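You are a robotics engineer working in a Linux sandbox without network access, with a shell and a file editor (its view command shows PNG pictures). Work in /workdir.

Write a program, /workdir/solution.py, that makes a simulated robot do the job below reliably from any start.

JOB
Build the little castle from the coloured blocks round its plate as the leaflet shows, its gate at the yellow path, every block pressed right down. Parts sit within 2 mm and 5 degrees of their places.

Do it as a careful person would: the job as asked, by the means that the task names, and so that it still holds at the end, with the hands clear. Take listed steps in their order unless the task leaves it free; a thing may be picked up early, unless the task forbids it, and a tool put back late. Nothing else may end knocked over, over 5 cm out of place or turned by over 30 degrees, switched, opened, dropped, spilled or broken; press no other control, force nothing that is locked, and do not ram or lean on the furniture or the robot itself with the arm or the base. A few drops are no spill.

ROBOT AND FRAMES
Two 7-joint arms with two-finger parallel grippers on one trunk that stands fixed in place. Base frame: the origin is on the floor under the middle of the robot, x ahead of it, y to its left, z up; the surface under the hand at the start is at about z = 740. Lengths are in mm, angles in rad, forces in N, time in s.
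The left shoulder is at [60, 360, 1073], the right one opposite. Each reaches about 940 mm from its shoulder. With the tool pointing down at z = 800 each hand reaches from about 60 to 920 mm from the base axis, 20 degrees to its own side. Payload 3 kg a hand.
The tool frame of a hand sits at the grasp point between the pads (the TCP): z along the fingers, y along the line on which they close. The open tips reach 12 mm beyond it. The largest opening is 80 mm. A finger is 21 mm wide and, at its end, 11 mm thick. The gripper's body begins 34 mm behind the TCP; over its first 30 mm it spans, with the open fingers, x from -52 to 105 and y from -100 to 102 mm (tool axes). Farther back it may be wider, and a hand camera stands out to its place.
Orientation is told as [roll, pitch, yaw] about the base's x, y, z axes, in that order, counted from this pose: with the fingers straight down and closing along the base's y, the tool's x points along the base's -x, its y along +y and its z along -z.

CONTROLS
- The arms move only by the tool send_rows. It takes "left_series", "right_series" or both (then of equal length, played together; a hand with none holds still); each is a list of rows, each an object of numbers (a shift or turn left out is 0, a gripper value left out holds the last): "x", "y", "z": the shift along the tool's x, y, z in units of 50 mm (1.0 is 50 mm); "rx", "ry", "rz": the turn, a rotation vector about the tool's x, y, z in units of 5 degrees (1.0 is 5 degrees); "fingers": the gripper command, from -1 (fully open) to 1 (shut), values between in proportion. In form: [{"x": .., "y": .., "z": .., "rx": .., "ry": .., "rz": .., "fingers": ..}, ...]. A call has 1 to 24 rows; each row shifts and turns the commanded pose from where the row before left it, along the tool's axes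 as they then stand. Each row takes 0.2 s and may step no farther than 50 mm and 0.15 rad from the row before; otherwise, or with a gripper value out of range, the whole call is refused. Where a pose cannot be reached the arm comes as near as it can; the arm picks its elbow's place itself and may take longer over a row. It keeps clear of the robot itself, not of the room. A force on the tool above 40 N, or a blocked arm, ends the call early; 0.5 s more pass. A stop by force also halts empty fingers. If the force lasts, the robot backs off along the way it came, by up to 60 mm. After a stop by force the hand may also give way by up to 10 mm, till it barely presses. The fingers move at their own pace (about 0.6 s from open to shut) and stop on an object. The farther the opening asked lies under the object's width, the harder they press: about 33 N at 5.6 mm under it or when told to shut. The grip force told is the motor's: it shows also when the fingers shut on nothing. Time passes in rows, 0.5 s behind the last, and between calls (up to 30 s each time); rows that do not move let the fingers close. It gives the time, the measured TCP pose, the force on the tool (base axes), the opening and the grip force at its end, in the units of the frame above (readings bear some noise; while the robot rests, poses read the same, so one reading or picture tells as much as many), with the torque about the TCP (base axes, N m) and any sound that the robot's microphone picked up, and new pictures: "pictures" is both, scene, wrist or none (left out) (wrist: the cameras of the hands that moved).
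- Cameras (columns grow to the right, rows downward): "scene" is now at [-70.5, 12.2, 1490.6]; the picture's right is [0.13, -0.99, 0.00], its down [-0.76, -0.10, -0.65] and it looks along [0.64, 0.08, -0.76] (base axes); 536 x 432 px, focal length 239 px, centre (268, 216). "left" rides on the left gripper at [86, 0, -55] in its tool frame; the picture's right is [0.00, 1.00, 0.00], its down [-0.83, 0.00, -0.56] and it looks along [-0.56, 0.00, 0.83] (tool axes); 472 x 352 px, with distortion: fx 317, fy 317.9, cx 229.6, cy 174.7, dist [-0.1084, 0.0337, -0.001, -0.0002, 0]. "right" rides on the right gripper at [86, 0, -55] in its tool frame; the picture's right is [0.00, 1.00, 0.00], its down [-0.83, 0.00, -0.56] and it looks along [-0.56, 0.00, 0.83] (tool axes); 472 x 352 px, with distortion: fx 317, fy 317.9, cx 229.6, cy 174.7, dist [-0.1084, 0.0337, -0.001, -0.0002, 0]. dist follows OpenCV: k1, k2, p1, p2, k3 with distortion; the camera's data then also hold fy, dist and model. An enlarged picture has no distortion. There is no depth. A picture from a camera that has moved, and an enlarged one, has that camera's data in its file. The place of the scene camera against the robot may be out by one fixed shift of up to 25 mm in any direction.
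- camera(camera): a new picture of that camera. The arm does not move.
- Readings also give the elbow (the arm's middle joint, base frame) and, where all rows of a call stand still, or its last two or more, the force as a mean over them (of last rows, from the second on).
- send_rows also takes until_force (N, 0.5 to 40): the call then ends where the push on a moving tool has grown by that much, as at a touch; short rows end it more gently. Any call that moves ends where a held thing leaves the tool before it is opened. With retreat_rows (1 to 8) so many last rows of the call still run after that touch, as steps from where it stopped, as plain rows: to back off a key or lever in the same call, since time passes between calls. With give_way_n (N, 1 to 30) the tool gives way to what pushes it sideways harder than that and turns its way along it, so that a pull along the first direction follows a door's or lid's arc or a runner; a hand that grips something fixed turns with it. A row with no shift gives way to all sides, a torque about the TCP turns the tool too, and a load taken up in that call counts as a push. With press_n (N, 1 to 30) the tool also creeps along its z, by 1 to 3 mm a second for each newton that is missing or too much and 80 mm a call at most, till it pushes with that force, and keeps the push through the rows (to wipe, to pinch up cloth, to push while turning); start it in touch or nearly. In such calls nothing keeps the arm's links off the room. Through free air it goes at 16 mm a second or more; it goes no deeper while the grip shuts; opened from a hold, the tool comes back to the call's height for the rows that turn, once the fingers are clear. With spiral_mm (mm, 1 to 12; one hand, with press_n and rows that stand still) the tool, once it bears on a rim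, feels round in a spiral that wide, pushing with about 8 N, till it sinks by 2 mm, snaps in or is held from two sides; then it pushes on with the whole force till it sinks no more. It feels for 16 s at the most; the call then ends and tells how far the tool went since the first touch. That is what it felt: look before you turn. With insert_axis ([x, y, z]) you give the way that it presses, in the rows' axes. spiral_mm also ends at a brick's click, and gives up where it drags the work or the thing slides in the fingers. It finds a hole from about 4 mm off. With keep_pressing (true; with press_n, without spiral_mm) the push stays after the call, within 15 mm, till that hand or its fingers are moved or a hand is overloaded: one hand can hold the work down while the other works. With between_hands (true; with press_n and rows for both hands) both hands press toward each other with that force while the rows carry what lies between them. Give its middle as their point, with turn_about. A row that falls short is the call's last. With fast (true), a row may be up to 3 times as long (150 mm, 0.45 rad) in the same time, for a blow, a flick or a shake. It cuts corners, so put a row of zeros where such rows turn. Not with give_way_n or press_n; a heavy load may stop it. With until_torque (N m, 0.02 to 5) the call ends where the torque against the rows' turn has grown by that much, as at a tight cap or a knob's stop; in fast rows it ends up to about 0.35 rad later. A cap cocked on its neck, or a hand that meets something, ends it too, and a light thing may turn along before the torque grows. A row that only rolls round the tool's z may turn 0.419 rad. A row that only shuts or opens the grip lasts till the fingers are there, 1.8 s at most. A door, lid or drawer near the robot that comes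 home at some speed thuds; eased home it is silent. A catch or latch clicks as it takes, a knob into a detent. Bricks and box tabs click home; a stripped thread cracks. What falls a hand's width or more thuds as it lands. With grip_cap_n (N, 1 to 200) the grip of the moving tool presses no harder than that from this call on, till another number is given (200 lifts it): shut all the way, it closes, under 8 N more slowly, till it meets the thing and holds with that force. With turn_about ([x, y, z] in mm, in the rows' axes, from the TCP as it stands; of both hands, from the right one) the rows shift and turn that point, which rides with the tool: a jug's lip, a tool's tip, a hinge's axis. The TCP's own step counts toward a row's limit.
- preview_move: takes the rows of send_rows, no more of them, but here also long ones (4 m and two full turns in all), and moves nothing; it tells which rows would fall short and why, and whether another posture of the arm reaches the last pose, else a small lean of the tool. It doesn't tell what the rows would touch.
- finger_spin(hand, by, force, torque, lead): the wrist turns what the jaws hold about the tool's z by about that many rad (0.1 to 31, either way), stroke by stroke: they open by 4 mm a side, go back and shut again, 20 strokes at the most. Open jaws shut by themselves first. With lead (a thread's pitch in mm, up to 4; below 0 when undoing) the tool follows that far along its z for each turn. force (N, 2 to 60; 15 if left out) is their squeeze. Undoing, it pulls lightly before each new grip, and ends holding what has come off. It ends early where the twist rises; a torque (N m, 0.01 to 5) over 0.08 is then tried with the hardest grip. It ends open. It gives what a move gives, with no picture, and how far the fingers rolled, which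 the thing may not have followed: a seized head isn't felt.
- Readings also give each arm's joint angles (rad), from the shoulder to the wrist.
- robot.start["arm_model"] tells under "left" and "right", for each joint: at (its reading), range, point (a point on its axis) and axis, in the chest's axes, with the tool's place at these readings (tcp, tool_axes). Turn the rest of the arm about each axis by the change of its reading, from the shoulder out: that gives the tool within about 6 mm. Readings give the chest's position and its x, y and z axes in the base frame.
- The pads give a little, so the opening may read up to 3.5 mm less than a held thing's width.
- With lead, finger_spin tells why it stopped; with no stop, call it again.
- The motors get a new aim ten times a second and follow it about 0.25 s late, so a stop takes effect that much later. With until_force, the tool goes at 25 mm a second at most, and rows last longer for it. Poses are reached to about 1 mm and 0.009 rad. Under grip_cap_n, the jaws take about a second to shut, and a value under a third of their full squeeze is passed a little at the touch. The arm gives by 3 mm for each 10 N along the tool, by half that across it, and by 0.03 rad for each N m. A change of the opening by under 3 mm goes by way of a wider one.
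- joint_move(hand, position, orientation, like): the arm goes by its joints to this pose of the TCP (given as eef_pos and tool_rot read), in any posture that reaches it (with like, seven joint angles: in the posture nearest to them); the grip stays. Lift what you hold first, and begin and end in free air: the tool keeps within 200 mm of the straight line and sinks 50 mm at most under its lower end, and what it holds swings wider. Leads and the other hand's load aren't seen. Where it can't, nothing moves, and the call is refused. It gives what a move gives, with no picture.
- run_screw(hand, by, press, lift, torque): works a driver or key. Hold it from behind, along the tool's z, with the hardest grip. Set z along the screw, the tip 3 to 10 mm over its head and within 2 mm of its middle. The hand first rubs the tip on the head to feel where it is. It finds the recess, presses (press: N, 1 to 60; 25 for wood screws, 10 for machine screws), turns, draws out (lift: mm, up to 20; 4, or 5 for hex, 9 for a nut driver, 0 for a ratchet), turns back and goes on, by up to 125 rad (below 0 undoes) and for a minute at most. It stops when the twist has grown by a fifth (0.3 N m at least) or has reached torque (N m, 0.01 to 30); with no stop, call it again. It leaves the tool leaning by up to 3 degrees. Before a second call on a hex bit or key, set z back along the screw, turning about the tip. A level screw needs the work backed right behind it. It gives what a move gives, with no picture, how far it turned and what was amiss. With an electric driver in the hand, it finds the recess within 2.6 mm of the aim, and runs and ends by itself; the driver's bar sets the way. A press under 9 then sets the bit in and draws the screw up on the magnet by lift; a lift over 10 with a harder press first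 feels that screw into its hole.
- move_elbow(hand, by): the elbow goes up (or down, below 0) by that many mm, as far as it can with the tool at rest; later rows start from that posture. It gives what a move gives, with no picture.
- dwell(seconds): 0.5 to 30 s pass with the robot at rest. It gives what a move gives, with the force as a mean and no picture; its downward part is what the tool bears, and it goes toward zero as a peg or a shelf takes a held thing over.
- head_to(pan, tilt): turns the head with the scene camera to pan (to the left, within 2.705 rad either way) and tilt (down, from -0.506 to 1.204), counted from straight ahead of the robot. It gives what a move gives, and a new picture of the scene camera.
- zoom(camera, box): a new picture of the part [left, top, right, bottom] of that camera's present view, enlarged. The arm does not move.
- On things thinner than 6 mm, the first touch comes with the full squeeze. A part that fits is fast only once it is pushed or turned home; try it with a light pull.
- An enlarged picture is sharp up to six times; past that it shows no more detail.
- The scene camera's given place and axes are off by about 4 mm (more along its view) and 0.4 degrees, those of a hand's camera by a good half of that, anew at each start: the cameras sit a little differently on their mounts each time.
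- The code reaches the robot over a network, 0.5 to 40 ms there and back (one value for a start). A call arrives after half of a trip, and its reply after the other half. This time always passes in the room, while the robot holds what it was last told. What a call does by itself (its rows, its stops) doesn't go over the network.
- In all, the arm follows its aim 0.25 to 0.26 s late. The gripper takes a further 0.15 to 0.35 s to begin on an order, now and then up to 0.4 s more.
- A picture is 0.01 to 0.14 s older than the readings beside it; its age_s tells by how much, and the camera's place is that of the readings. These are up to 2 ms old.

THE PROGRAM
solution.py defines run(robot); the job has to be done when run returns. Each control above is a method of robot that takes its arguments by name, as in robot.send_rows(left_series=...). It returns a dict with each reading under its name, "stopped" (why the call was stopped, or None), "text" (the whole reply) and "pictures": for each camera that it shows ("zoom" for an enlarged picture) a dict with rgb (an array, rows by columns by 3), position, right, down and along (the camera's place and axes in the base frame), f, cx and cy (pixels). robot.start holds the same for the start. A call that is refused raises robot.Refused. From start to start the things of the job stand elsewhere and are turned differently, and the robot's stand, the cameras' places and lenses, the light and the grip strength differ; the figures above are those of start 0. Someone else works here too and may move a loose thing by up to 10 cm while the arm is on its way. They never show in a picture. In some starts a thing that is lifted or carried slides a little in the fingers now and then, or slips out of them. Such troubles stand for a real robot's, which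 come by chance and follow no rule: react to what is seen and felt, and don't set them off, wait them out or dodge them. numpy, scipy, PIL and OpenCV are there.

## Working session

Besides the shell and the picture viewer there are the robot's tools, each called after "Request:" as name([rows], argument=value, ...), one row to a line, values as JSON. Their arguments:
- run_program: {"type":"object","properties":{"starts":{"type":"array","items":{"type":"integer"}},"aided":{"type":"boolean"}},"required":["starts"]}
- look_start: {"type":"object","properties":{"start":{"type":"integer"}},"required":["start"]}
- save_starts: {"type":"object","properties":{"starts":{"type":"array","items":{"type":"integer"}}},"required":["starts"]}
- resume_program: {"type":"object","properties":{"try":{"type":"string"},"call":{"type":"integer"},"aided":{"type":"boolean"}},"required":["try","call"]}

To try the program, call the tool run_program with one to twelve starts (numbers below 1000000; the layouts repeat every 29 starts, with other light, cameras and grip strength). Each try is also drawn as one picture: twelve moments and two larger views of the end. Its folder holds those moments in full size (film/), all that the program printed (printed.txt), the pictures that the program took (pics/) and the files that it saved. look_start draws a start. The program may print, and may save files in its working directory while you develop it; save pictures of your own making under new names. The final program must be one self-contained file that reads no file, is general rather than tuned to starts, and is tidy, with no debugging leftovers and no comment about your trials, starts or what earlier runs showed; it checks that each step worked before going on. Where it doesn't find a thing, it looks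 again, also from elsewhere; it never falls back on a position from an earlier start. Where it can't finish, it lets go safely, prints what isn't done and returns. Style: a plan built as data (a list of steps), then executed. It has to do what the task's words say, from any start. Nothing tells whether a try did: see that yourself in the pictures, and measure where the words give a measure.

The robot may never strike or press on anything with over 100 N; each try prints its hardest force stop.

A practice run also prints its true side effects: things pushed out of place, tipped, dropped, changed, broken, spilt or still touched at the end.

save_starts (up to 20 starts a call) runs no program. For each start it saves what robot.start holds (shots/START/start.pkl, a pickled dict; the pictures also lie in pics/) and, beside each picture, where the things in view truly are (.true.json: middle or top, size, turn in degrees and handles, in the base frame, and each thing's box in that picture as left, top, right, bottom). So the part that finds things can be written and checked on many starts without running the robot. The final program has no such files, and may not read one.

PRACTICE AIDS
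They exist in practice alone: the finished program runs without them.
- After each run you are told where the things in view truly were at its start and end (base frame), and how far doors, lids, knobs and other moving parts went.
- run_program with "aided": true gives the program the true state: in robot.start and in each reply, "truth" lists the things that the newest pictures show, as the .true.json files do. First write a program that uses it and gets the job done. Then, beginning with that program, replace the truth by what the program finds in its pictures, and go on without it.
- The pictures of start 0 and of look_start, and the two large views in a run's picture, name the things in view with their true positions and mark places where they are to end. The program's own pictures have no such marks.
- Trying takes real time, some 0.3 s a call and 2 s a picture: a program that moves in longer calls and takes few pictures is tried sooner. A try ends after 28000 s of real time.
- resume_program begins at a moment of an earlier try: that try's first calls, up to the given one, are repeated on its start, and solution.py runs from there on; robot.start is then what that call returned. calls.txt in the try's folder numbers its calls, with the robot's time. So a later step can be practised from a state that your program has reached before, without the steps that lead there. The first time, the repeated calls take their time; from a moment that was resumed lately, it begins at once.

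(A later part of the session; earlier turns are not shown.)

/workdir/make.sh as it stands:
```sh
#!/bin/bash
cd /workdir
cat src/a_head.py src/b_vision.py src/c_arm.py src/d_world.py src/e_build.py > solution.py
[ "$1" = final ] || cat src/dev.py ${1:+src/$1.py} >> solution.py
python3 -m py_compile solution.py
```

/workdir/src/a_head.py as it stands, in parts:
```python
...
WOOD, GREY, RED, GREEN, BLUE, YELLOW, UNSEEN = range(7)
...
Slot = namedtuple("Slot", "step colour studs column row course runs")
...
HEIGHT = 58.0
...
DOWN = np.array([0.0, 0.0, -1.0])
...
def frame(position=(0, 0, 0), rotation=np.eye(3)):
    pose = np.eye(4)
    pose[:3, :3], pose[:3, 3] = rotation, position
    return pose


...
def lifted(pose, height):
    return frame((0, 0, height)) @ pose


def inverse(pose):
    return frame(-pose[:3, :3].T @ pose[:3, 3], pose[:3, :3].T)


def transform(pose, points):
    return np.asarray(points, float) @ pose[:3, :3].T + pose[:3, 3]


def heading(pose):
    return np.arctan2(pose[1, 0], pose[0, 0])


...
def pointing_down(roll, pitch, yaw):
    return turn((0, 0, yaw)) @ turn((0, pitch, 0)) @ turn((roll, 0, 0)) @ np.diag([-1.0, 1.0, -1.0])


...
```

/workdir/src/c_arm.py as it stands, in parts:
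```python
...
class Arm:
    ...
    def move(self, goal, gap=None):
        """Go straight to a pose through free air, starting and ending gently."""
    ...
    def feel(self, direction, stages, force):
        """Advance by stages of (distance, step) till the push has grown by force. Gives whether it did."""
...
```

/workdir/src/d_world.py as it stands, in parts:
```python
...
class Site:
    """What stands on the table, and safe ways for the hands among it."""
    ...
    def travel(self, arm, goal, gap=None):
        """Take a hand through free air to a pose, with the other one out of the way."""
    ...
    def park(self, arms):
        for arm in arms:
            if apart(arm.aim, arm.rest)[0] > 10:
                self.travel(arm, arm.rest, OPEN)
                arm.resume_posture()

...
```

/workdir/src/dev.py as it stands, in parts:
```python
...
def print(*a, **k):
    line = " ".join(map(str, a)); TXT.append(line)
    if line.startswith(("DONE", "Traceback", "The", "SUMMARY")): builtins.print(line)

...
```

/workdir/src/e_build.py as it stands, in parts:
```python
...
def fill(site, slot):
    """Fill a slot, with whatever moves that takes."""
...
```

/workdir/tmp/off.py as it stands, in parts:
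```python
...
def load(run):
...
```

View /workdir/runs/017_start2/film.png

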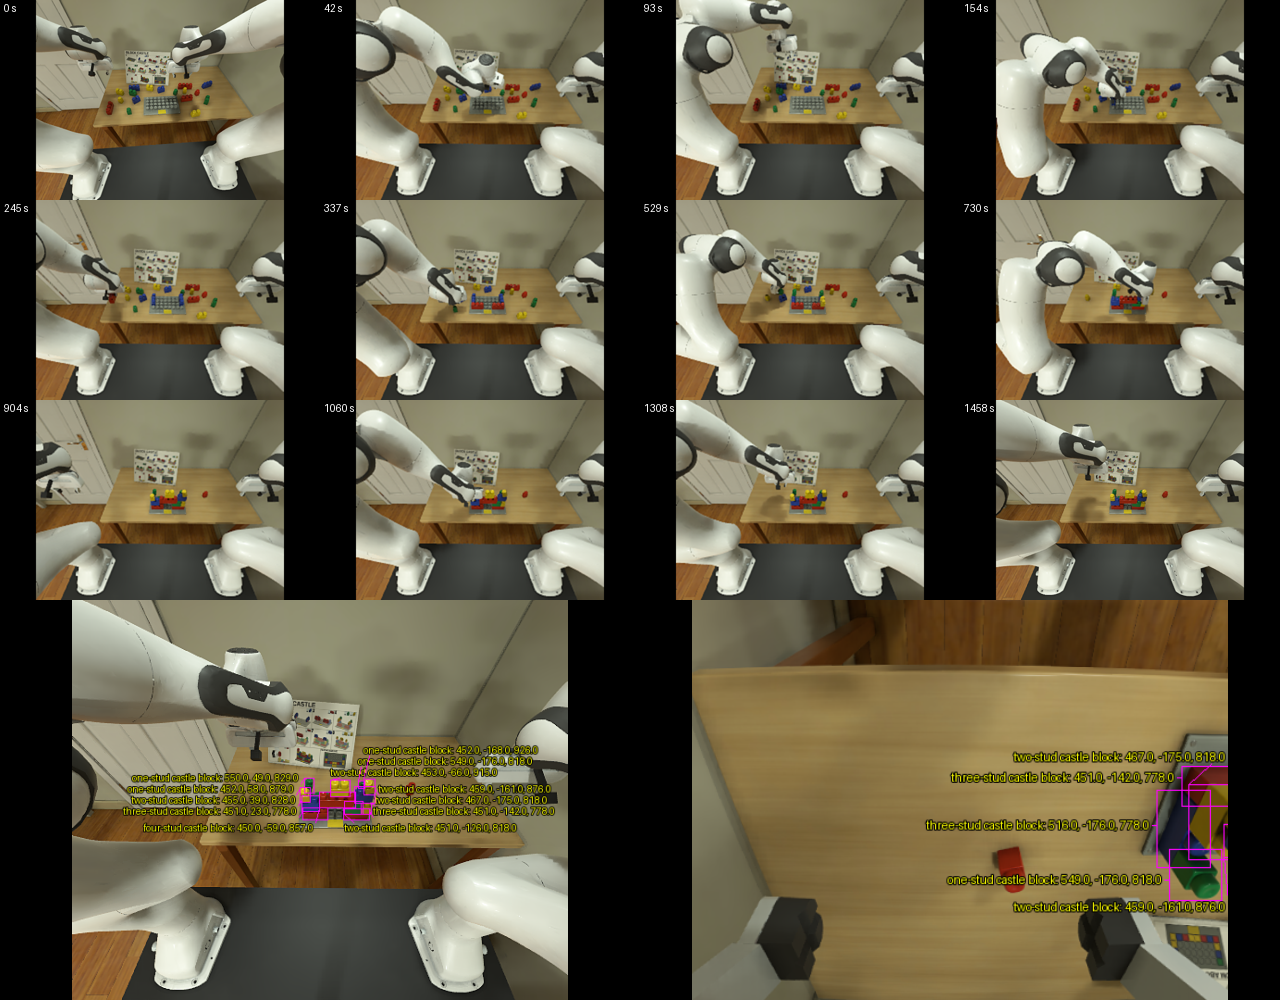

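```bash
cd /workdir/tmp; timeout 300 python3 t10.py; tail -30 ../runs/017_start2/printed.txt | cut -c1-400
```

```text
016_start3 101 left tool [696.7  62.2 778.1] [  -0.11   -0.11 -156.88] F [0.7, -0.6, -0.2] T [0.02, 0.04, 0.03] gap 55.9 [ 0.53  0.88 -0.11  1.52  0.12  0.75 -2.37]
      gap 9.9 3 [724.0, 76.0, 769.0] [array([ 63.,  -2., -20.]), array([ 30.,  -2., -20.]), array([ -3.,  -2., -20.])]
      gap 14.9 2 [660.0, 192.0, 769.0] [array([  30., -145.,  -20.]), array([   5., -123.,  -20.])]
      gap 15.3 2 [653.0, -53.0, 843.0] [array([-70.,  95., -94.]), array([-101.,   82.,  -94.])]
016_start8 410 left tool [636.6   7.9 792.8] [ -0.29  -0.52 -90.18] F [0.3, 1.1, 1.2] T [-0.1, 0.12, 0.04] gap 56.1 [ 0.36  0.78  0.21  1.68 -0.21  0.7  -0.91]
      gap 6.4 1 [550.0, -44.0, 818.0] [array([-53., -87., -53.])]
      gap 11.4 2 [636.0, -9.0, 769.0] [array([-0., -1., -5.]), array([-33.,  -1.,  -5.])]
      gap 29.1 3 [517.0, -44.0, 778.0] [array([ -53., -152.,  -13.]), array([ -52., -120.,  -13.]), array([-52., -87., -13.])]
016_start8 437 right tool [635.5   7.  790.9] [ 0.23  0.52 89.73] F [0.6, 0.8, 0.0] T [-0.12, 0.16, -0.06] gap 56.7 [ 0.32  0.82  0.28  1.63 -0.31  0.74 -0.81]
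      gap 6.0 1 [549.0, -45.0, 818.0] [array([ 53.,  86., -55.])]
      gap 11.9 2 [636.0, -9.0, 769.0] [array([-0., -0., -7.]), array([33., -1., -7.])]
      gap 27.1 3 [517.0, -44.0, 778.0] [array([ 52., 151., -15.]), array([ 52., 118., -15.]), array([ 52.,  85., -15.])]
016_start8 464 left tool [636.9   9.5 787.9] [ -0.92  -0.17 -90.3 ] F [0.6, 1.1, 1.6] T [-0.13, 0.18, 0.04] gap 56.0 [ 0.42  0.79  0.13  1.67 -0.13  0.71 -0.96]
      gap 7.7 1 [549.0, -45.0, 818.0] [array([-55., -89., -58.])]
      gap 11.2 2 [636.0, -9.0, 769.0] [array([ -2.,  -1., -10.]), array([-35.,  -1., -10.])]
      gap 27.3 3 [517.0, -44.0, 778.0] [array([ -54., -153.,  -16.]), array([ -54., -120.,  -17.]), array([-54., -87., -18.])]
016_start8 491 right tool [636.    9.  786.4] [ 0.63  0.57 89.38] F [-0.1, 0.8, 0.0] T [-0.08, 0.04, -0.03] gap 56.8 [ 0.17  0.89  0.47  1.6  -0.51  0.8  -0.7 ]
      gap 7.8 1 [549.0, -45.0, 818.0] [array([ 56.,  87., -59.])]
      gap 12.2 2 [636.0, -9.0, 769.0] [array([  2.,   0., -12.]), array([ 35.,  -0., -11.])]
      gap 26.4 3 [517.0, -44.0, 778.0] [array([ 55., 152., -18.]), array([ 54., 119., -19.]), array([ 54.,  86., -19.])]
016_start10 471 right tool [ 692.2 -288.   804.1] [ 0.   -0.29 80.9 ] F [0.4, 0.4, 0.2] T [0.05, 0.03, -0.02] gap 56.1 [ 0.16  0.65 -0.05  1.87  0.06  0.62 -1.34]
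      gap 11.4 2 [567.0, -225.0, 818.0] [array([-45., 117., -43.]), array([-40., 150., -43.])]
      gap 12.6 1 [691.0, -287.0, 769.0] [array([-1.,  1.,  6.])]
      gap 13.0 1 [650.0, -225.0, 818.0] [array([-56.,  52., -43.])]
016_start10 498 right tool [ 690.4 -286.7  791.4] [  0.     0.11 -96.2 ] F [0.3, -1.3, 2.6] T [0.18, 0.09, 0.01] gap 56.1 [ 0.23  0.68 -0.12  1.87  0.13  0.61  1.71]
      gap 6.6 2 [567.0, -225.0, 818.0] [array([  50., -113.,  -56.]), array([  46., -146.,  -56.])]
      gap 8.6 1 [650.0, -225.0, 818.0] [array([ 57., -47., -55.])]
      gap 11.0 1 [691.0, -287.0, 769.0] [array([-0.,  1., -7.])]
016_start10 524 right tool [ 691.  -287.   803.8] [ 0.17  0.4  82.39] F [0.3, -1.0, 1.0] T [0.05, -0.01, 0.01] gap 56.1 [ 0.13  0.65 -0.02  1.87  0.01  0.63 -1.33]
      gap 11.1 2 [567.0, -225.0, 818.0] [array([-47., 115., -43.]), array([-43., 148., -43.])]
      gap 12.6 1 [649.0, -225.0, 818.0] [array([-56.,  50., -43.])]
      gap 14.0 1 [691.0, -287.0, 769.0] [array([-0., -0.,  6.])]
016_start10 553 right tool [ 690.2 -287.8  794.7] [ -0.23   0.23 -99.12] F [0.2, -0.3, -0.1] T [0.07, 0.01, -0.02] gap 56.3 [ 0.21  0.67 -0.09  1.87  0.11  0.61  1.77]
      gap 5.6 2 [567.0, -225.0, 818.0] [array([  45., -116.,  -52.]), array([  40., -148.,  -52.])]
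      gap 8.2 1 [650.0, -225.0, 818.0] [array([ 56., -50., -52.])]
      gap 11.3 1 [691.0, -287.0, 769.0] [array([ 1.,  1., -3.])]
016_start18 550 left tool [547.  122.6 785.7] [ -0.4   -0.57 -86.17] F [0.5, 1.4, 0.7] T [-0.12, 0.08, -0.01] gap 56.0 [ 0.5   0.5  -0.04  2.23  0.07  0.41 -1.11]
      gap 10.9 2 [547.0, 107.0, 769.0] [array([  1.,  -1., -12.]), array([-32.,  -1., -12.])]
      gap 15.5 1 [499.0, 56.0, 818.0] [array([-64., -53., -60.])]
      gap 16.3 2 [417.0, 56.0, 818.0] [array([ -57., -151.,  -60.]), array([ -59., -118.,  -60.])]
015_start11 333 right tool [849.7 -38.5 779.4] [ -0.11  37.41 163.12] F [0.3, 0.0, -0.3] T [0.0, 0.02, 0.0] gap 79.7 [ 0.3   1.31  0.25  0.87 -1.08  0.67 -1.76]
      gap 3.3 2 [750.0, -32.0, 769.0] [array([-76.,  12., -81.]), array([-56.,  33., -66.])]
      gap 7.2 2 [845.0, -37.0, 769.0] [array([  7., -17., -18.]), array([  7.,  16., -18.])]
      gap 39.1 1 [722.0, -168.0, 843.0] [array([ -11.,  161., -125.])]
015_start11 639 right tool [ 602.1 -241.6  820.7] [  0.74 -16.1   67.84] F [-0.5, -4.0, 1.5] T [0.33, 0.1, 0.25] gap 55.8 [-0.28  0.47  0.46  2.29  0.17  0.3  -1.23]
      gap 9.8 2 [551.0, -158.0, 858.0] [array([-89.,  86., -42.]), array([-60.,  73., -51.])]
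      gap 15.5 1 [602.0, -239.0, 769.0] [array([ 4.,  1., 22.])]
      gap 20.9 2 [567.0, -175.0, 818.0] [array([-60.,  42., -10.]), array([-48.,  73., -13.])]
SUMMARY y 0 -75:- -66:- -58:- -50:- -42:- -34:-57 34:-58 42:-57 50:- 58:- 66:- 80:- 100:- 118:-
SUMMARY y -30 -75:- -66:- -58:- -50:- -42:- -34:- 34:- 42:- 50:- 58:- 66:- 80:- 100:- 118:-
SUMMARY y -55 -75:- -66:- -58:- -50:- -42:- -34:- 34:- 42:- 50:- 58:- 66:- 80:- 100:- 118:-
SUMMARY y -85 -66:- -58:- -50:- -42:- -30:- 0:- 30:- 42:- 50:- 58:- 66:- 80:-
SUMMARY y -105 -66:- -58:- -50:- -42:- -30:- 0:- 30:- 42:- 50:- 58:- 66:- 80:-
SUMMARY y -118 -30:- 0:- 30:-
SUMMARY mishaps 0, not done 0
DONE calls 239 sim 1458 s real 344 s cpu 2 s
```

```bash
cd /workdir/tmp; python3 -c "
from PIL import Image
import glob
fs=['../runs/017_start2/film/07_730s.png','../runs/017_start2/film/08_904s.png','../runs/017_start2/film/11_1458s.png', sorted(glob.glob('../runs/016_start2/film/*'))[-1]]
ims=[Image.open(f).convert('RGB') for f in fs]
print([i.size for i in ims])
W=Image.new('RGB',(1280,960))
for k,i in enumerate(ims):
    w,h=i.size
    W.paste(i.crop((int(w*.35),int(h*.3),int(w*.8),int(h*.7))).resize((640,480),Image.LANCZOS),(k%2*640,k//2*480))
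W.save('m.png')"; tail -5 ../runs/016_start2/dev.txt; head -3 ../runs/017_start2/calls.txt; tail -3 ../runs/016_start2/calls.txt
```

```text
[(640, 400), (640, 400), (640, 400), (640, 400)]
  #471 release red1 c=[451.5  55.5 937.9] yaw 90.1
   #475 t=913.2 right 19 rows {'until_force': 22.0} -> [450.6  56.  978.7] [0.0, -0.009, 0.002] F=[ 0.2 -0.1  0.5] gap 0.0 elbow z 1369 | stopped in row 18 (right hand): touch
  #477 tamp [-0.4]
SUMMARY mishaps 0, not done 0
DONE calls 478 sim 920 s real 1361 s cpu 79 s
1 2.9 s send_rows
2 6.1 s send_rows
3 7.2 s head_to
476 914.1 s send_rows
477 915.6 s send_rows
478 920.1 s send_rows
```

View /workdir/tmp/m.png

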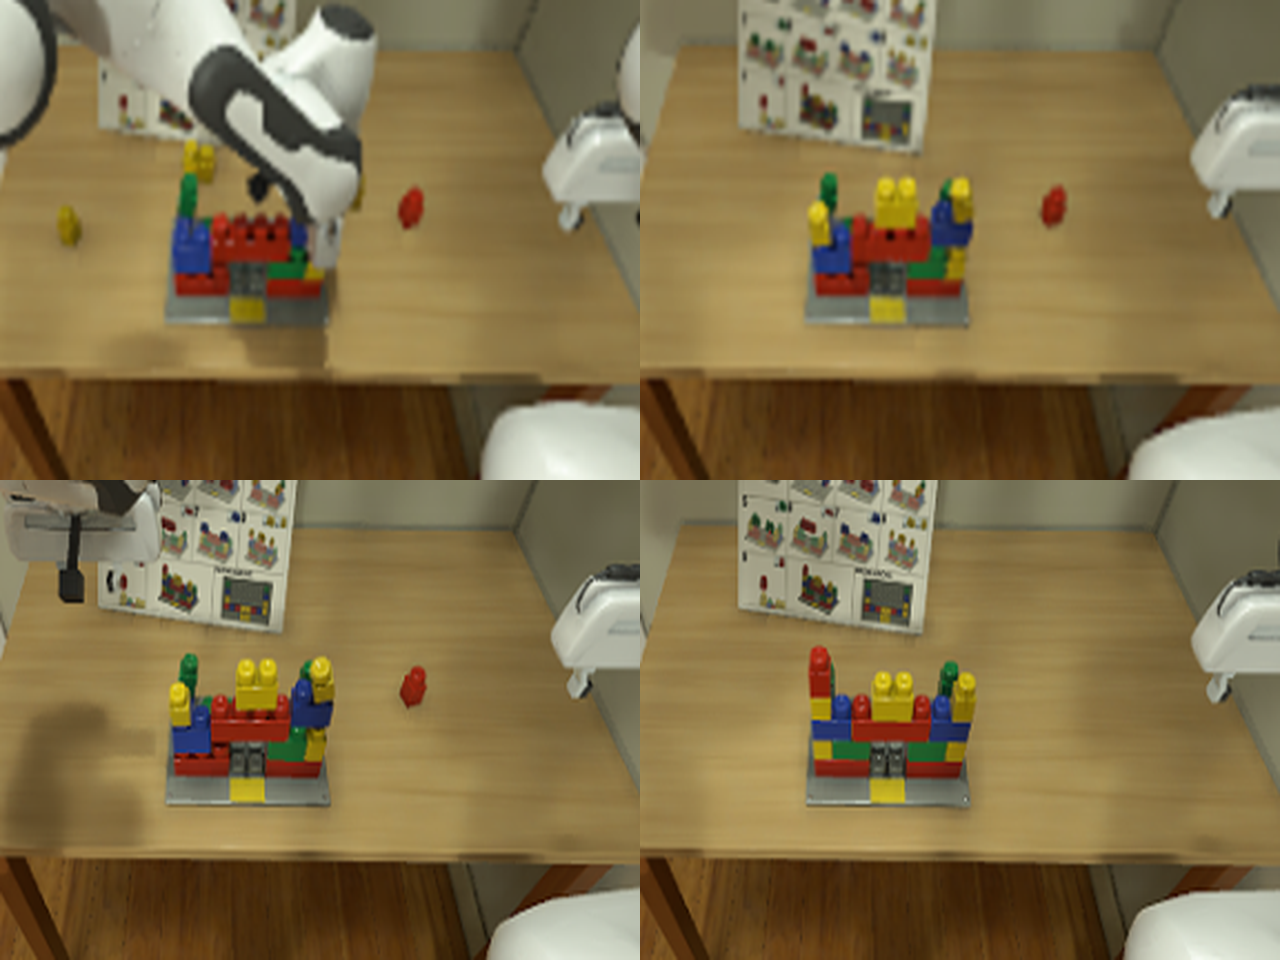

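```bash
cd /workdir; cat > src/probe.py <<'EOF'

def rescue(site): return None

def _run(robot):
    site = Site(robot)
    slots = [Slot(1, c, 1, 0, 0, k, "across") for k, c in enumerate((GREEN, GREEN, YELLOW, YELLOW))]
    for slot in slots:
        if not fill(site, slot): return
    arm = site.arms[0]
    site.park(site.arms[1:])
    top = transform(site.built[-1].pose, (0, 0, HEIGHT))
    R = pointing_down(0, 0, heading(site.plate))
    site.travel(arm, frame(top + (0, 0, 40), R), 40)
    for sy in (0, -30, -50, 50, -70, -87, 87, -102):
        row = []
        for sign in (-1, 1):
            xs = (82, 76, 70, 64, 59, 54, 49, 44, 39, 34) if sign < 0 else (125, 110, 95, 82, 70, 64, 59, 54, 49, 44, 39, 34)
            if sign > 0 and abs(sy) > 60: xs = xs[3:]
            for sx in xs:
                sx *= sign
                at = lambda z: frame(top - R @ np.array([sx, sy, z]), R)
                if np.linalg.norm(arm.aim[:2, 3] - at(0)[:2, 3]) > 25:
                    arm.move(frame((arm.aim[0, 3], arm.aim[1, 3], top[2] + 25), R)); arm.move(at(25))
                arm.move(at(-26))
                hit = arm.feel(DOWN, [(60, 2.5)], 2.5)
                p = transform(inverse(arm.tool), top)
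                row.append("%.0f:%s" % (p[0], "%.0f" % p[2] if hit else "-"))
                arm.move(at(-26))
                if hit and p[2] > -37: break
        print("SUMMARY y", sy, " ".join(row))
    arm.move(lifted(arm.aim, 100))
EOF
./make.sh probe
```

```text
(no output)
```

Request:
run_program(starts=[0], aided=true)

```text
start 0: the program ran to its end; ended at 1272 s after 612 calls; force stops 0; side effects: none; picture: runs/018_start0/film.png
truly, at the start (base frame, mm): three-stud castle block middle [720.0, 294.0, 769.0], turned -69.0 degrees; three-stud castle block middle [706.0, -397.0, 769.0], turned 137.0 degrees; three-stud castle block middle [505.0, -219.0, 769.0], turned -98.0 degrees; three-stud castle block middle [449.0, 474.0, 769.0], turned 31.0 degrees; two-stud castle block middle [443.0, -200.0, 769.0], turned -94.0 degrees; two-stud castle block middle [743.0, 103.0, 769.0], turned -98.0 degrees; one-stud castle block middle [464.0, 248.0, 769.0], turned -79.0 degrees; one-stud castle block middle [702.0, -70.0, 769.0], turned 105.0 degrees; two-stud castle block middle [591.0, 336.0, 769.0], turned -80.0 degrees; two-stud castle block middle [402.0, -301.0, 769.0], turned 46.0 degrees; four-stud castle block middle [729.0, -185.0, 769.0], turned -67.0 degrees; two-stud castle block middle [629.0, 153.0, 769.0], turned -93.0 degrees; two-stud castle block middle [629.0, 31.0, 769.0], turned -86.0 degrees; one-stud castle block middle [608.0, -96.0, 769.0], turned -109.0 degrees; one-stud castle block middle [383.0, 314.0, 769.0], turned -134.0 degrees; two-stud castle block middle [672.0, 460.0, 769.0], turned -75.0 degrees
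truly, at the end (base frame, mm): three-stud castle block middle [720.0, 294.0, 769.0], turned -69.0 degrees; three-stud castle block middle [706.0, -397.0, 769.0], turned 137.0 degrees; three-stud castle block middle [505.0, -219.0, 769.0], turned -98.0 degrees; three-stud castle block middle [449.0, 474.0, 769.0], turned 31.0 degrees; two-stud castle block middle [443.0, -200.0, 769.0], turned -94.0 degrees; two-stud castle block middle [743.0, 103.0, 769.0], turned -98.0 degrees; one-stud castle block middle [450.0, 155.0, 778.0], turned -90.0 degrees; one-stud castle block middle [450.0, 155.0, 818.0], turned 90.0 degrees; two-stud castle block middle [591.0, 336.0, 769.0], turned -80.0 degrees; two-stud castle block middle [402.0, -301.0, 769.0], turned 46.0 degrees; four-stud castle block middle [729.0, -185.0, 769.0], turned -67.0 degrees; two-stud castle block middle [629.0, 153.0, 769.0], turned -93.0 degrees; two-stud castle block middle [629.0, 31.0, 769.0], turned -86.0 degrees; one-stud castle block middle [450.0, 154.0, 898.0], turned -90.0 degrees; one-stud castle block middle [450.0, 155.0, 858.0], turned -90.0 degrees; two-stud castle block middle [672.0, 460.0, 769.0], turned -75.0 degrees
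SUMMARY y 0 -83:- -77:- -71:- -65:-63 -60:-45 -53:-45 -49:-45 -45:-45 -39:-34 125:- 110:-64 96:-49 81:-51 69:-59 64:-62 59:-72 54:-74 49:-73 44:-64 38:-34
SUMMARY y -30 -82:- -76:- -70:- -64:-64 -59:-62 -54:-54 -49:-45 -44:-41 -39:-34 125:- 110:- 95:- 83:- 70:- 65:- 60:- 55:-72 48:-56 45:-46 39:-34
SUMMARY y -50 -83:- -77:- -70:- -64:- -60:- -55:-71 -48:-40 -45:-34 126:- 112:- 95:- 83:- 70:- 64:- 61:- 55:-75 49:-55 44:-38 39:-32
SUMMARY y 50 -83:- -77:- -71:- -64:- -59:- -56:-81 -47:-48 -43:-42 -40:-34 126:- 110:- 95:- 83:- 70:- 64:- 60:- 55:-81 49:-61 43:-43 39:-34
SUMMARY y -70 -83:- -76:- -70:- -64:- -58:-74 -55:-70 -49:-42 -43:-34 82:- 70:- 64:- 59:- 56:-76 47:-51 45:-40 39:-33
SUMMARY y -87 -83:- -76:- -70:- -65:- -60:-79 -54:-65 -50:-61 -43:-49 -38:-34 81:- 68:- 63:- 59:- 54:-68 50:-63 43:-59 41:-52 32:-34
SUMMARY y 87 -82:- -76:- -70:- -64:- -59:- -54:-73 -50:-69 -43:-52 -39:-34 83:- 71:- 65:- 60:- 55:-74 49:-70 46:-67 38:-34
SUMMARY y -102 -82:- -76:- -71:- -64:- -59:- -54:- -50:-71 -43:-52 -39:-34 83:- 70:- 65:- 60:- 55:- 49:- 45:-70 38:-34
SUMMARY mishaps 0, not done 0
DONE calls 612 sim 1272 s real 702 s cpu 41 s
```

```bash
cd /workdir/runs; for s in 0 11 18; do echo "=== $s"; grep -n -B4 -A3 -i "left the tool\|leaves\|slip\|held thing" 016_start$s/dev.txt | cut -c1-260 | grep -v "^--" | head -50; done
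```

```text
=== 0
60-== #133 t=314 Slot(step=3, colour=2, studs=3, column=0, row=0, course=0, runs='across')
61- #136 move 0.8s FINAL left red3 c=[449.1 474.6 769. ] yaw 31.1 grasp [ 8.  0. 36.] lean 0 open 56 -> red3 c=[451.  122.3 778. ] yaw -90.0
62-  #138 confirm red3 c=[448.1 474.5 769. ] yaw 31.0 moved [-1. -0.  0.] | truth three d=[-0.9  0.5  0. ] dyaw -0.0 tilt 0
63-   #141 t=331.1 left 10 rows {'until_force': 6} -> [455.9 479.2 774.7] [0.0, 0.0, 0.543] F=[ 0.  -0.2  0.5] gap 56.1 elbow z 1344 | 
64:   #145 t=338.1 left 24 rows  -> [453.5 282.9 880.9] [0.0, 0.007, -0.59] F=[-0.4 -1.3 -1. ] gap 0.2 elbow z 1391 | stopped in row 14 (left hand): the held thing left the tool; the commanded pose is now the measured one
65-      text: heard: thud
66:  !! #145 press_on: stopped in row 14 (left hand): the held thing left the tool; the commanded pose is now the measured one
67:Step 3, red 3-stud block: stopped in row 14 (left hand): the held thing left the tool; the commanded pose is now the measured one.
68-   #156 joint_move left -> [-0.183, -0.887, -0.23, 2.834, -0.195, 1.187, -0.257] None
69-#164 survey 11.7s: 15 loose, leaflet [796.25  11.77 742.  ] yaw -1.0
70-      red4 c=[ 729.6 -185.6  769. ] yaw 113.4
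173-== #369 t=742 Slot(step=6, colour=2, studs=4, column=2, row=0, course=2, runs='across')
174- #370 move 1.0s FINAL right red4 c=[ 729.6 -185.6  769. ] yaw 113.4 grasp [ 8.  0. 36.] lean 0 open 56 -> red4 c=[451.   39.8 858. ] yaw 90.0
175-  #373 confirm red4 c=[ 729.  -185.4  769. ] yaw 113.1 moved [-0.6  0.2  0. ] | truth four- d=[ 0.  -0.4 -0. ] dyaw 0.1 tilt 0
176-   #375 t=751.4 right 10 rows {'until_force': 6} -> [ 725.2 -178.9  776.4] [-0.003, 0.004, 1.976] F=[-0.8 -0.2  0.7] gap 56.2 elbow z 1220 | 
177:   #378 t=755.5 right 2 rows  -> [ 726.7 -179.5  851.6] [0.0, 0.002, 1.976] F=[-0.4  0.1  0.1] gap 0.0 elbow z 1257 | stopped in row 1 (right hand): the held thing left the tool; the commanded pose is now the measured one
178:  !! #378 press_on: stopped in row 1 (right hand): the held thing left the tool; the commanded pose is now the measured one
179:Step 6, red 4-stud block: stopped in row 1 (right hand): the held thing left the tool; the commanded pose is now the measured one.
180-#397 survey 16.2s: 7 loose, leaflet [797.09  12.01 742.  ] yaw -0.9
181-      red4 c=[ 694.7 -199.9  756. ] yaw -75.8 NOT UPRIGHT z=[-0.97 -0.24  0.  ]
182-      red1 c=[ 621.1 -265.   769. ] yaw -161.4
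=== 11
43-  #92 release yellow1 c=[ 654.6 -382.9  768.3] yaw -90.5
44- #96 move 1.1s FINAL left blue3 c=[731.9 173.6 769. ] yaw 100.9 grasp [ 0.  0. 36.] lean 0 open 56 -> blue3 c=[617.2  55.8 778.1] yaw 179.9
45-  #98 confirm blue3 c=[731.9 173.1 769. ] yaw 100.8 moved [-0.  -0.5  0. ] | truth three d=[0.9 0.1 0. ] dyaw -0.2 tilt 0
46-   #100 t=261.4 left 10 rows {'until_force': 6} -> [731.9 172.1 776.7] [0.005, 0.005, -1.387] F=[ 0.5 -0.5 -0.4] gap 56.3 elbow z 1216 | 
47:   #103 t=265.2 left 2 rows  -> [730.  172.  850.7] [0.005, 0.003, -1.387] F=[-0.3  0.8  1. ] gap 0.0 elbow z 1256 | stopped in row 1 (left hand): the held thing left the tool; the commanded pose is now the measured one
48:  !! #103 press_on: stopped in row 1 (left hand): the held thing left the tool; the commanded pose is now the measured one
49:Step 2, blue 3-stud block: stopped in row 1 (left hand): the held thing left the tool; the commanded pose is now the measured one.
50-#121 survey 12.5s: 17 loose, leaflet [911.52 -24.51 742.  ] yaw -3.8
51-      red4 c=[ 808.1 -312.5  769. ] yaw 62.6
52-      red3 c=[ 749.1 -179.   769. ] yaw 66.4
238-  #521 release yellow2 c=[855.3 256.6 768.3] yaw 119.7
239- #524 move 0.7s FINAL left yellow2 c=[854.8 258.3 769. ] yaw 120.0 grasp [16. -0. 36.] lean 0 open 56 -> yellow2 c=[551.1 -59.6 898.1] yaw 89.9
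240-  #526 confirm yellow2 c=[855.2 256.5 769. ] yaw 119.8 moved [ 0.4 -1.8  0. ] | truth two-s d=[0.2 0.5 0. ] dyaw -0.2 tilt 0
241-   #530 t=1060.4 left 10 rows {'until_force': 6} -> [848.7 271.  778.2] [0.003, 0.0, -1.049] F=[1.3 0.8 0.1] gap 56.3 elbow z 1088 | 
242:   #533 t=1066.3 left 16 rows  -> [669.   80.6 931.3] [0.009, -0.007, -1.359] F=[-1.3 -2.1  2.2] gap 0.0 elbow z 1308 | stopped in row 11 (left hand): the held thing left the tool; the commanded pose is now the measured one
243-      text: heard: thud
244:  !! #533 press_on: stopped in row 11 (left hand): the held thing left the tool; the commanded pose is now the measured one
245:Step 8, yellow 2-stud block: stopped in row 11 (left hand): the held thing left the tool; the commanded pose is now the measured one.
246-   #544 joint_move left -> [-0.122, -0.897, -0.286, 2.829, -0.239, 1.201, -0.216] None
247-#552 survey 7.9s: 3 loose, leaflet [911.29 -24.   742.  ] yaw -3.8
248-      red1 c=[ 695.  -301.2  769. ] yaw 120.4
=== 18
182-== #404 t=803 Slot(step=7, colour=4, studs=2, column=0, row=0, course=2, runs='across')
183- #406 move 2.0s FINAL left blue2 c=[435.1 159.7 769. ] yaw 60.4 grasp [ 0.  0. 36.] lean 0 open 56 -> blue2 c=[400.9  39.  858.1] yaw 90.1
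184-  #408 confirm blue2 c=[434.4 160.3 769. ] yaw 60.3 moved [-0.7  0.6  0. ] | truth two-s d=[0.4 0.3 0. ] dyaw 0.3 tilt 0
185-   #411 t=821.2 left 10 rows {'until_force': 6} -> [435.  160.3 774.8] [0.0, 0.0, -2.093] F=[ 0.   0.  -0.1] gap 55.7 elbow z 1342 | 
186:   #415 t=826.8 left 7 rows  -> [434.3 158.9 919.7] [0.0, -0.002, -2.079] F=[-1.6 -0.2 -0.6] gap 0.0 elbow z 1399 | stopped in row 2 (left hand): the held thing left the tool; the commanded pose is now the measured one
187:  !! #415 press_on: stopped in row 2 (left hand): the held thing left the tool; the commanded pose is now the measured one
188:Step 7, blue 2-stud block: stopped in row 2 (left hand): the held thing left the tool; the commanded pose is now the measured one.
189-#434 survey 9.6s: 6 loose, leaflet [754.75  22.16 742.  ] yaw -3.3
190-      red1 c=[ 502.2 -359.5  769. ] yaw -138.4
191-      blue2 c=[637.8 -51.6 769. ] yaw 65.9
206-== #460 t=913 Slot(step=7, colour=4, studs=2, column=6, row=0, course=2, runs='across')
207- #461 move 1.2s FINAL left blue2 c=[637.8 -51.6 769. ] yaw 65.9 grasp [ 0.  0. 36.] lean 0 open 56 -> blue2 c=[ 401.3 -159.   858.1] yaw 90.1
208-  #464 confirm blue2 c=[636.8 -51.2 769. ] yaw 66.2 moved [-1.   0.3  0. ] | truth two-s d=[-0.2  0.8  0. ] dyaw 0.2 tilt 0
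209-   #468 t=924.6 left 10 rows {'until_force': 6} -> [637.2 -50.1 774.6] [-0.002, -0.004, -1.981] F=[-0.4  0.1  0.1] gap 56.0 elbow z 1200 | 
210:   #471 t=930.9 left 5 rows  -> [635.7 -51.7 971.1] [-0.004, 0.0, -1.981] F=[-0.5  0.5  1.3] gap 0.0 elbow z 1284 | stopped in row 5 (left hand): the held thing left the tool; the commanded pose is now the measured one
211-      text: heard: thud
212:  !! #471 press_on: stopped in row 5 (left hand): the held thing left the tool; the commanded pose is now the measured one
213:Step 7, blue 2-stud block: stopped in row 5 (left hand): the held thing left the tool; the commanded pose is now the measured one.
214-   #483 joint_move left -> [-0.18, -0.89, -0.236, 2.834, -0.197, 1.189, -0.255] None
215-#491 survey 9.6s: 5 loose, leaflet [754.84  22.4  742.  ] yaw -3.3
216-      red1 c=[ 502.1 -359.6  769. ] yaw 131.4
```

```bash
cd /workdir/runs; grep -n "out of reach" 016_start*/dev.txt | cut -c1-330 | head -20; grep -c joint_move 016_start*/dev.txt; grep -h "^Step" 016_start*/dev.txt | cut -d: -f2- | sort | uniq -c
```

```text
016_start3/dev.txt:118:      text: left hand out of reach, approached as far as the arm can: row 2 (row 2: joint 1, 2 at its end (1 is at the shoulder); short by 10.0 mm and 0.017 rad)
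016_start3/dev.txt:119:  !! #216 tamp: a pose is out of reach
016_start3/dev.txt:120:Step 3, red 3-stud block: a pose is out of reach.
016_start0/dev.txt:8
016_start1/dev.txt:6
016_start10/dev.txt:6
016_start11/dev.txt:6
016_start12/dev.txt:4
016_start15/dev.txt:4
016_start17/dev.txt:4
016_start18/dev.txt:5
016_start2/dev.txt:4
016_start3/dev.txt:12
016_start5/dev.txt:6
016_start8/dev.txt:8
      1  a pose is out of reach.
      1  stopped in row 1 (left hand): the held thing left the tool; the commanded pose is now the measured one.
      1  stopped in row 1 (right hand): the held thing left the tool; the commanded pose is now the measured one.
      1  stopped in row 11 (left hand): the held thing left the tool; the commanded pose is now the measured one.
      1  stopped in row 14 (left hand): the held thing left the tool; the commanded pose is now the measured one.
      1  stopped in row 2 (left hand): the held thing left the tool; the commanded pose is now the measured one.
      1  stopped in row 5 (left hand): the held thing left the tool; the commanded pose is now the measured one.
     11  the block does not go onto its studs.
      4  the block is not where it was.
     26  the fingers met something on their way down.
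```

```bash
cd /workdir/tmp; cat > t11.py <<'EOF'
from off import *
log=pickle.load(open('/workdir/runs/016_start3/log.pkl','rb'))
for n in list(range(150,222)):
    name,kw,r=log[n]
    if isinstance(r,str) or name in('camera','preview_move'): continue
    h='left' if 'left_series' in kw or kw.get('hand')=='left' else 'right'
    if h=='left': print(n,name[:5],len(kw.get(h+'_series',[])),np.array(r[h+'_eef_pos']).round(),np.round(r[h+'_tool_rot'],2),np.array(r[h+'_joint angles']),np.round(r[h+'_elbow']))
print([ (j['range']) for j in log[0][2]['arm_model']['left']['joints']] if 'joints' in log[0][2]['arm_model']['left'] else log[0][2]['arm_model']['left'])
EOF
python3 t11.py | awk 'NR%1==0' | cut -c1-200
```

```text
152 send_ 12 [ 507.  230. 1109.] [0.   0.55 0.  ] [ 0.7   0.08 -0.49  1.84  0.14  1.77  0.19] [ 163.  327. 1382.]
154 send_ 7 [ 674.  243. 1107.] [-0.04  0.4  -0.02] [ 0.5   0.58 -0.52  1.18  0.31  1.85  0.01] [ 282.  283. 1301.]
156 send_ 15 [ 321.  478. 1061.] [-0.  0.  0.] [ 0.23 -1.02 -0.58  2.81 -0.51  1.31  0.04] [-156.  456. 1296.]
198 send_ 24 [519. 262. 864.] [ 0.    0.   -2.35] [ 2.14 -0.41 -2.    2.46 -0.69  0.61 -1.65] [ 210.  451. 1348.]
199 send_ 4 [530. 250. 852.] [-0.   -0.   -2.49] [ 2.22 -0.5  -2.06  2.4  -0.78  0.64 -1.72] [ 231.  464. 1332.]
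201 send_ 2 [529. 250. 828.] [-0.  -0.  -2.5] [ 2.29 -0.55 -2.15  2.39 -0.86  0.61 -1.67] [ 244.  465. 1320.]
202 send_ 2 [528. 253. 827.] [-0.  -0.  -2.5] [ 2.3  -0.54 -2.16  2.4  -0.85  0.6  -1.68] [ 244.  466. 1320.]
203 send_ 10 [527. 252. 777.] [-0.  -0.  -2.5] [ 2.43 -0.65 -2.33  2.35 -1.01  0.55 -1.57] [ 277.  467. 1291.]
204 send_ 1 [527. 252. 777.] [-0.  -0.  -2.5] [ 2.43 -0.65 -2.33  2.35 -1.01  0.54 -1.57] [ 277.  467. 1291.]
205 send_ 4 [529. 253. 852.] [-0.  -0.  -2.5] [ 2.22 -0.49 -2.06  2.41 -0.77  0.63 -1.74] [ 231.  462. 1335.]
206 send_ 2 [528. 253. 882.] [-0.  -0.  -2.5] [ 2.1  -0.43 -1.92  2.42 -0.68  0.68 -1.8 ] [ 207.  459. 1346.]
207 send_ 13 [452. -88. 883.] [ 0.    0.   -1.58] [ 2.86 -1.05 -1.83  1.96 -1.16  1.17 -0.05] [ 355.  361. 1209.]
208 send_ 2 [452. -87. 863.] [ 0.    0.   -1.58] [ 2.86 -1.14 -1.83  1.96 -1.24  1.19 -0.02] [ 364.  366. 1186.]
210 send_ 2 [448. -89. 852.] [ 0.    0.05 -1.57] [ 2.86 -1.35 -1.72  1.92 -1.41  1.41  0.03] [ 381.  368. 1131.]
211 send_ 8 [448. -88. 815.] [ 0.    0.05 -1.57] [ 2.86 -1.47 -1.73  1.91 -1.52  1.45  0.04] [ 386.  367. 1095.]
212 send_ 2 [451. -87. 816.] [-0.    0.05 -1.57] [ 2.85 -1.47 -1.73  1.9  -1.52  1.45  0.04] [ 384.  370. 1094.]
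213 send_ 23 [451. -86. 788.] [-0.01  0.06 -1.57] [ 2.86 -1.54 -1.74  1.89 -1.59  1.45  0.04] [ 386.  371. 1067.]
214 send_ 1 [451. -86. 788.] [-0.01  0.06 -1.57] [ 2.86 -1.54 -1.74  1.89 -1.59  1.45  0.04] [ 386.  371. 1067.]
215 send_ 3 [452. -87. 848.] [-0.    0.05 -1.57] [ 2.85 -1.44 -1.67  1.91 -1.48  1.48  0.03] [ 384.  375. 1108.]
216 send_ 2 [ 453. -102.  838.] [ 0.    0.01 -1.57] [ 2.86 -1.71 -1.55  1.89 -1.7   1.65  0.03] [ 383.  369. 1032.]
217 send_ 4 [ 454. -102.  878.] [ 0.    0.01 -1.57] [ 2.86 -1.51 -1.58  1.89 -1.52  1.56  0.04] [ 385.  370. 1092.]
218 send_ 24 [ 509.  232. 1108.] [ 0.    0.55 -0.  ] [ 2.16 -1.17 -1.31  1.78 -0.65  2.04  1.03] [ 285.  551. 1218.]
220 send_ 7 [ 675.  242. 1107.] [-0.04  0.41 -0.02] [ 2.58 -1.13 -1.55  1.1  -0.89  2.1   0.68] [ 343.  439. 1210.]
{'at': [0.38327, -0.12915, 0.08517, 2.27312, 0.01292, 0.99711, 0.46059], 'range': [[-2.86234, 2.86234], [-1.72788, 1.72788], [-2.86234, 2.86234], [0.10472, 3.03687], [-2.86234, 2.86234], [-0.57596, 3.
```

```bash
cd /workdir/tmp; cat > t12.py <<'EOF'
from off import *
for run in sorted(glob.glob('/workdir/runs/%s_*'%sys.argv[1])):
    log=pickle.load(open(run+'/log.pkl','rb'))
    q=[];low=[]
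    for n,(name,kw,r) in enumerate(log):
        if name=='camera' and not isinstance(r,str):
            h=kw['camera']; q.append(abs(last[h+'_joint angles'][2])); 
        if name in('send_rows','joint_move') and not isinstance(r,str):
            last=r; low.append(min(r['left_elbow'][2],r['right_elbow'][2]))
    q=np.array(q); print(run[-11:],len(q),[(t,int((q>t).sum())) for t in (.5,.7,.9,1.2,1.5)],'lowest elbow',min(low))
r=log[0][2]; print(r['arm_model']['left']); print(r['truth'][0])
EOF
python3 t12.py 016; grep -h "TRUE ODD" ../runs/016*/dev.txt | head -5
```

```text
/016_start0 79 [(0.5, 3), (0.7, 0), (0.9, 0), (1.2, 0), (1.5, 0)] lowest elbow 1072.1
/016_start1 55 [(0.5, 8), (0.7, 4), (0.9, 2), (1.2, 2), (1.5, 2)] lowest elbow 1216.9
016_start10 158 [(0.5, 5), (0.7, 0), (0.9, 0), (1.2, 0), (1.5, 0)] lowest elbow 1092.2
016_start11 81 [(0.5, 7), (0.7, 1), (0.9, 0), (1.2, 0), (1.5, 0)] lowest elbow 1080.4
016_start12 55 [(0.5, 1), (0.7, 0), (0.9, 0), (1.2, 0), (1.5, 0)] lowest elbow 1106.3
016_start15 55 [(0.5, 1), (0.7, 0), (0.9, 0), (1.2, 0), (1.5, 0)] lowest elbow 1143.1
016_start17 59 [(0.5, 1), (0.7, 0), (0.9, 0), (1.2, 0), (1.5, 0)] lowest elbow 1111.6
016_start18 94 [(0.5, 13), (0.7, 2), (0.9, 0), (1.2, 0), (1.5, 0)] lowest elbow 1170.3
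/016_start2 51 [(0.5, 2), (0.7, 0), (0.9, 0), (1.2, 0), (1.5, 0)] lowest elbow 1181.2
/016_start3 366 [(0.5, 51), (0.7, 12), (0.9, 7), (1.2, 4), (1.5, 3)] lowest elbow 1031.5
/016_start5 66 [(0.5, 10), (0.7, 1), (0.9, 1), (1.2, 1), (1.5, 1)] lowest elbow 1191.8
/016_start8 147 [(0.5, 19), (0.7, 2), (0.9, 0), (1.2, 0), (1.5, 0)] lowest elbow 1181.1
{'at': [0.39619, -0.09739, 0.08988, 2.23734, 0.0103, 1.0013, 0.48049], 'range': [[-2.86234, 2.86234], [-1.72788, 1.72788], [-2.86234, 2.86234], [0.10472, 3.03687], [-2.86234, 2.86234], [-0.57596, 3.12414], [-3.64774, 2.07694]], 'point': [[60.0, 360.0, 0.0], [60.0, 360.0, 0.0], [31.6, 371.9, 314.5], [104.2, 333.5, 322.5], [430.1, 162.8, 184.9], [430.1, 162.8, 184.9], [508.2, 122.2, 77.9]], 'axis': [[0.0, 0.0, -1.0], [0.3859, 0.9225, 0.0], [0.0898, -0.0375, -0.9953], [0.4668, 0.8843, 0.0087], [-0.747, 0.389, 0.5392], [0.4619, 0.887, 0.0], [0.0, 0.0, 1.0]], 'slides': [False, False, False, False, False, False, False], 'tcp': [508.2, 122.2, -22.1], 'tool_axes': [[-1.0, -0.0005, 0.0], [-0.0005, 1.0, 0.0], [0.0, 0.0, -1.0]]}
{'name': 'three-stud castle block', 'centre': [663.0, 111.0, 769.0], 'size': [99.0, 33.0, 58.0], 'yaw': -74.0, 'tilt': 0, 'foot_top_z': [740.0, 798.0]}
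      TRUE ODD {'name': 'four-stud castle block', 'centre': [694.0, -199.0, 756.0], 'size': [132.0, 33.0, 58.0], 'yaw': -76.0, 'tilt': 90, 'foot_top_z': [740.0, 773.0]}
      TRUE ODD {'name': 'three-stud castle block', 'centre': [451.0, -77.0, 778.0], 'size': [99.0, 33.0, 58.0], 'yaw': 90.0, 'tilt': 0, 'foot_top_z': [749.0, 807.0]}
      TRUE ODD {'name': 'three-stud castle block', 'centre': [450.0, -77.0, 778.0], 'size': [99.0, 33.0, 58.0], 'yaw': 90.0, 'tilt': 0, 'foot_top_z': [749.0, 807.0]}
      TRUE ODD {'name': 'three-stud castle block', 'centre': [451.0, -78.0, 778.0], 'size': [99.0, 33.0, 58.0], 'yaw': 90.0, 'tilt': 0, 'foot_top_z': [749.0, 807.0]}
      TRUE ODD {'name': 'three-stud castle block', 'centre': [450.0, -77.0, 778.0], 'size': [99.0, 33.0, 58.0], 'yaw': 90.0, 'tilt': 0, 'foot_top_z': [749.0, 807.0]}
```

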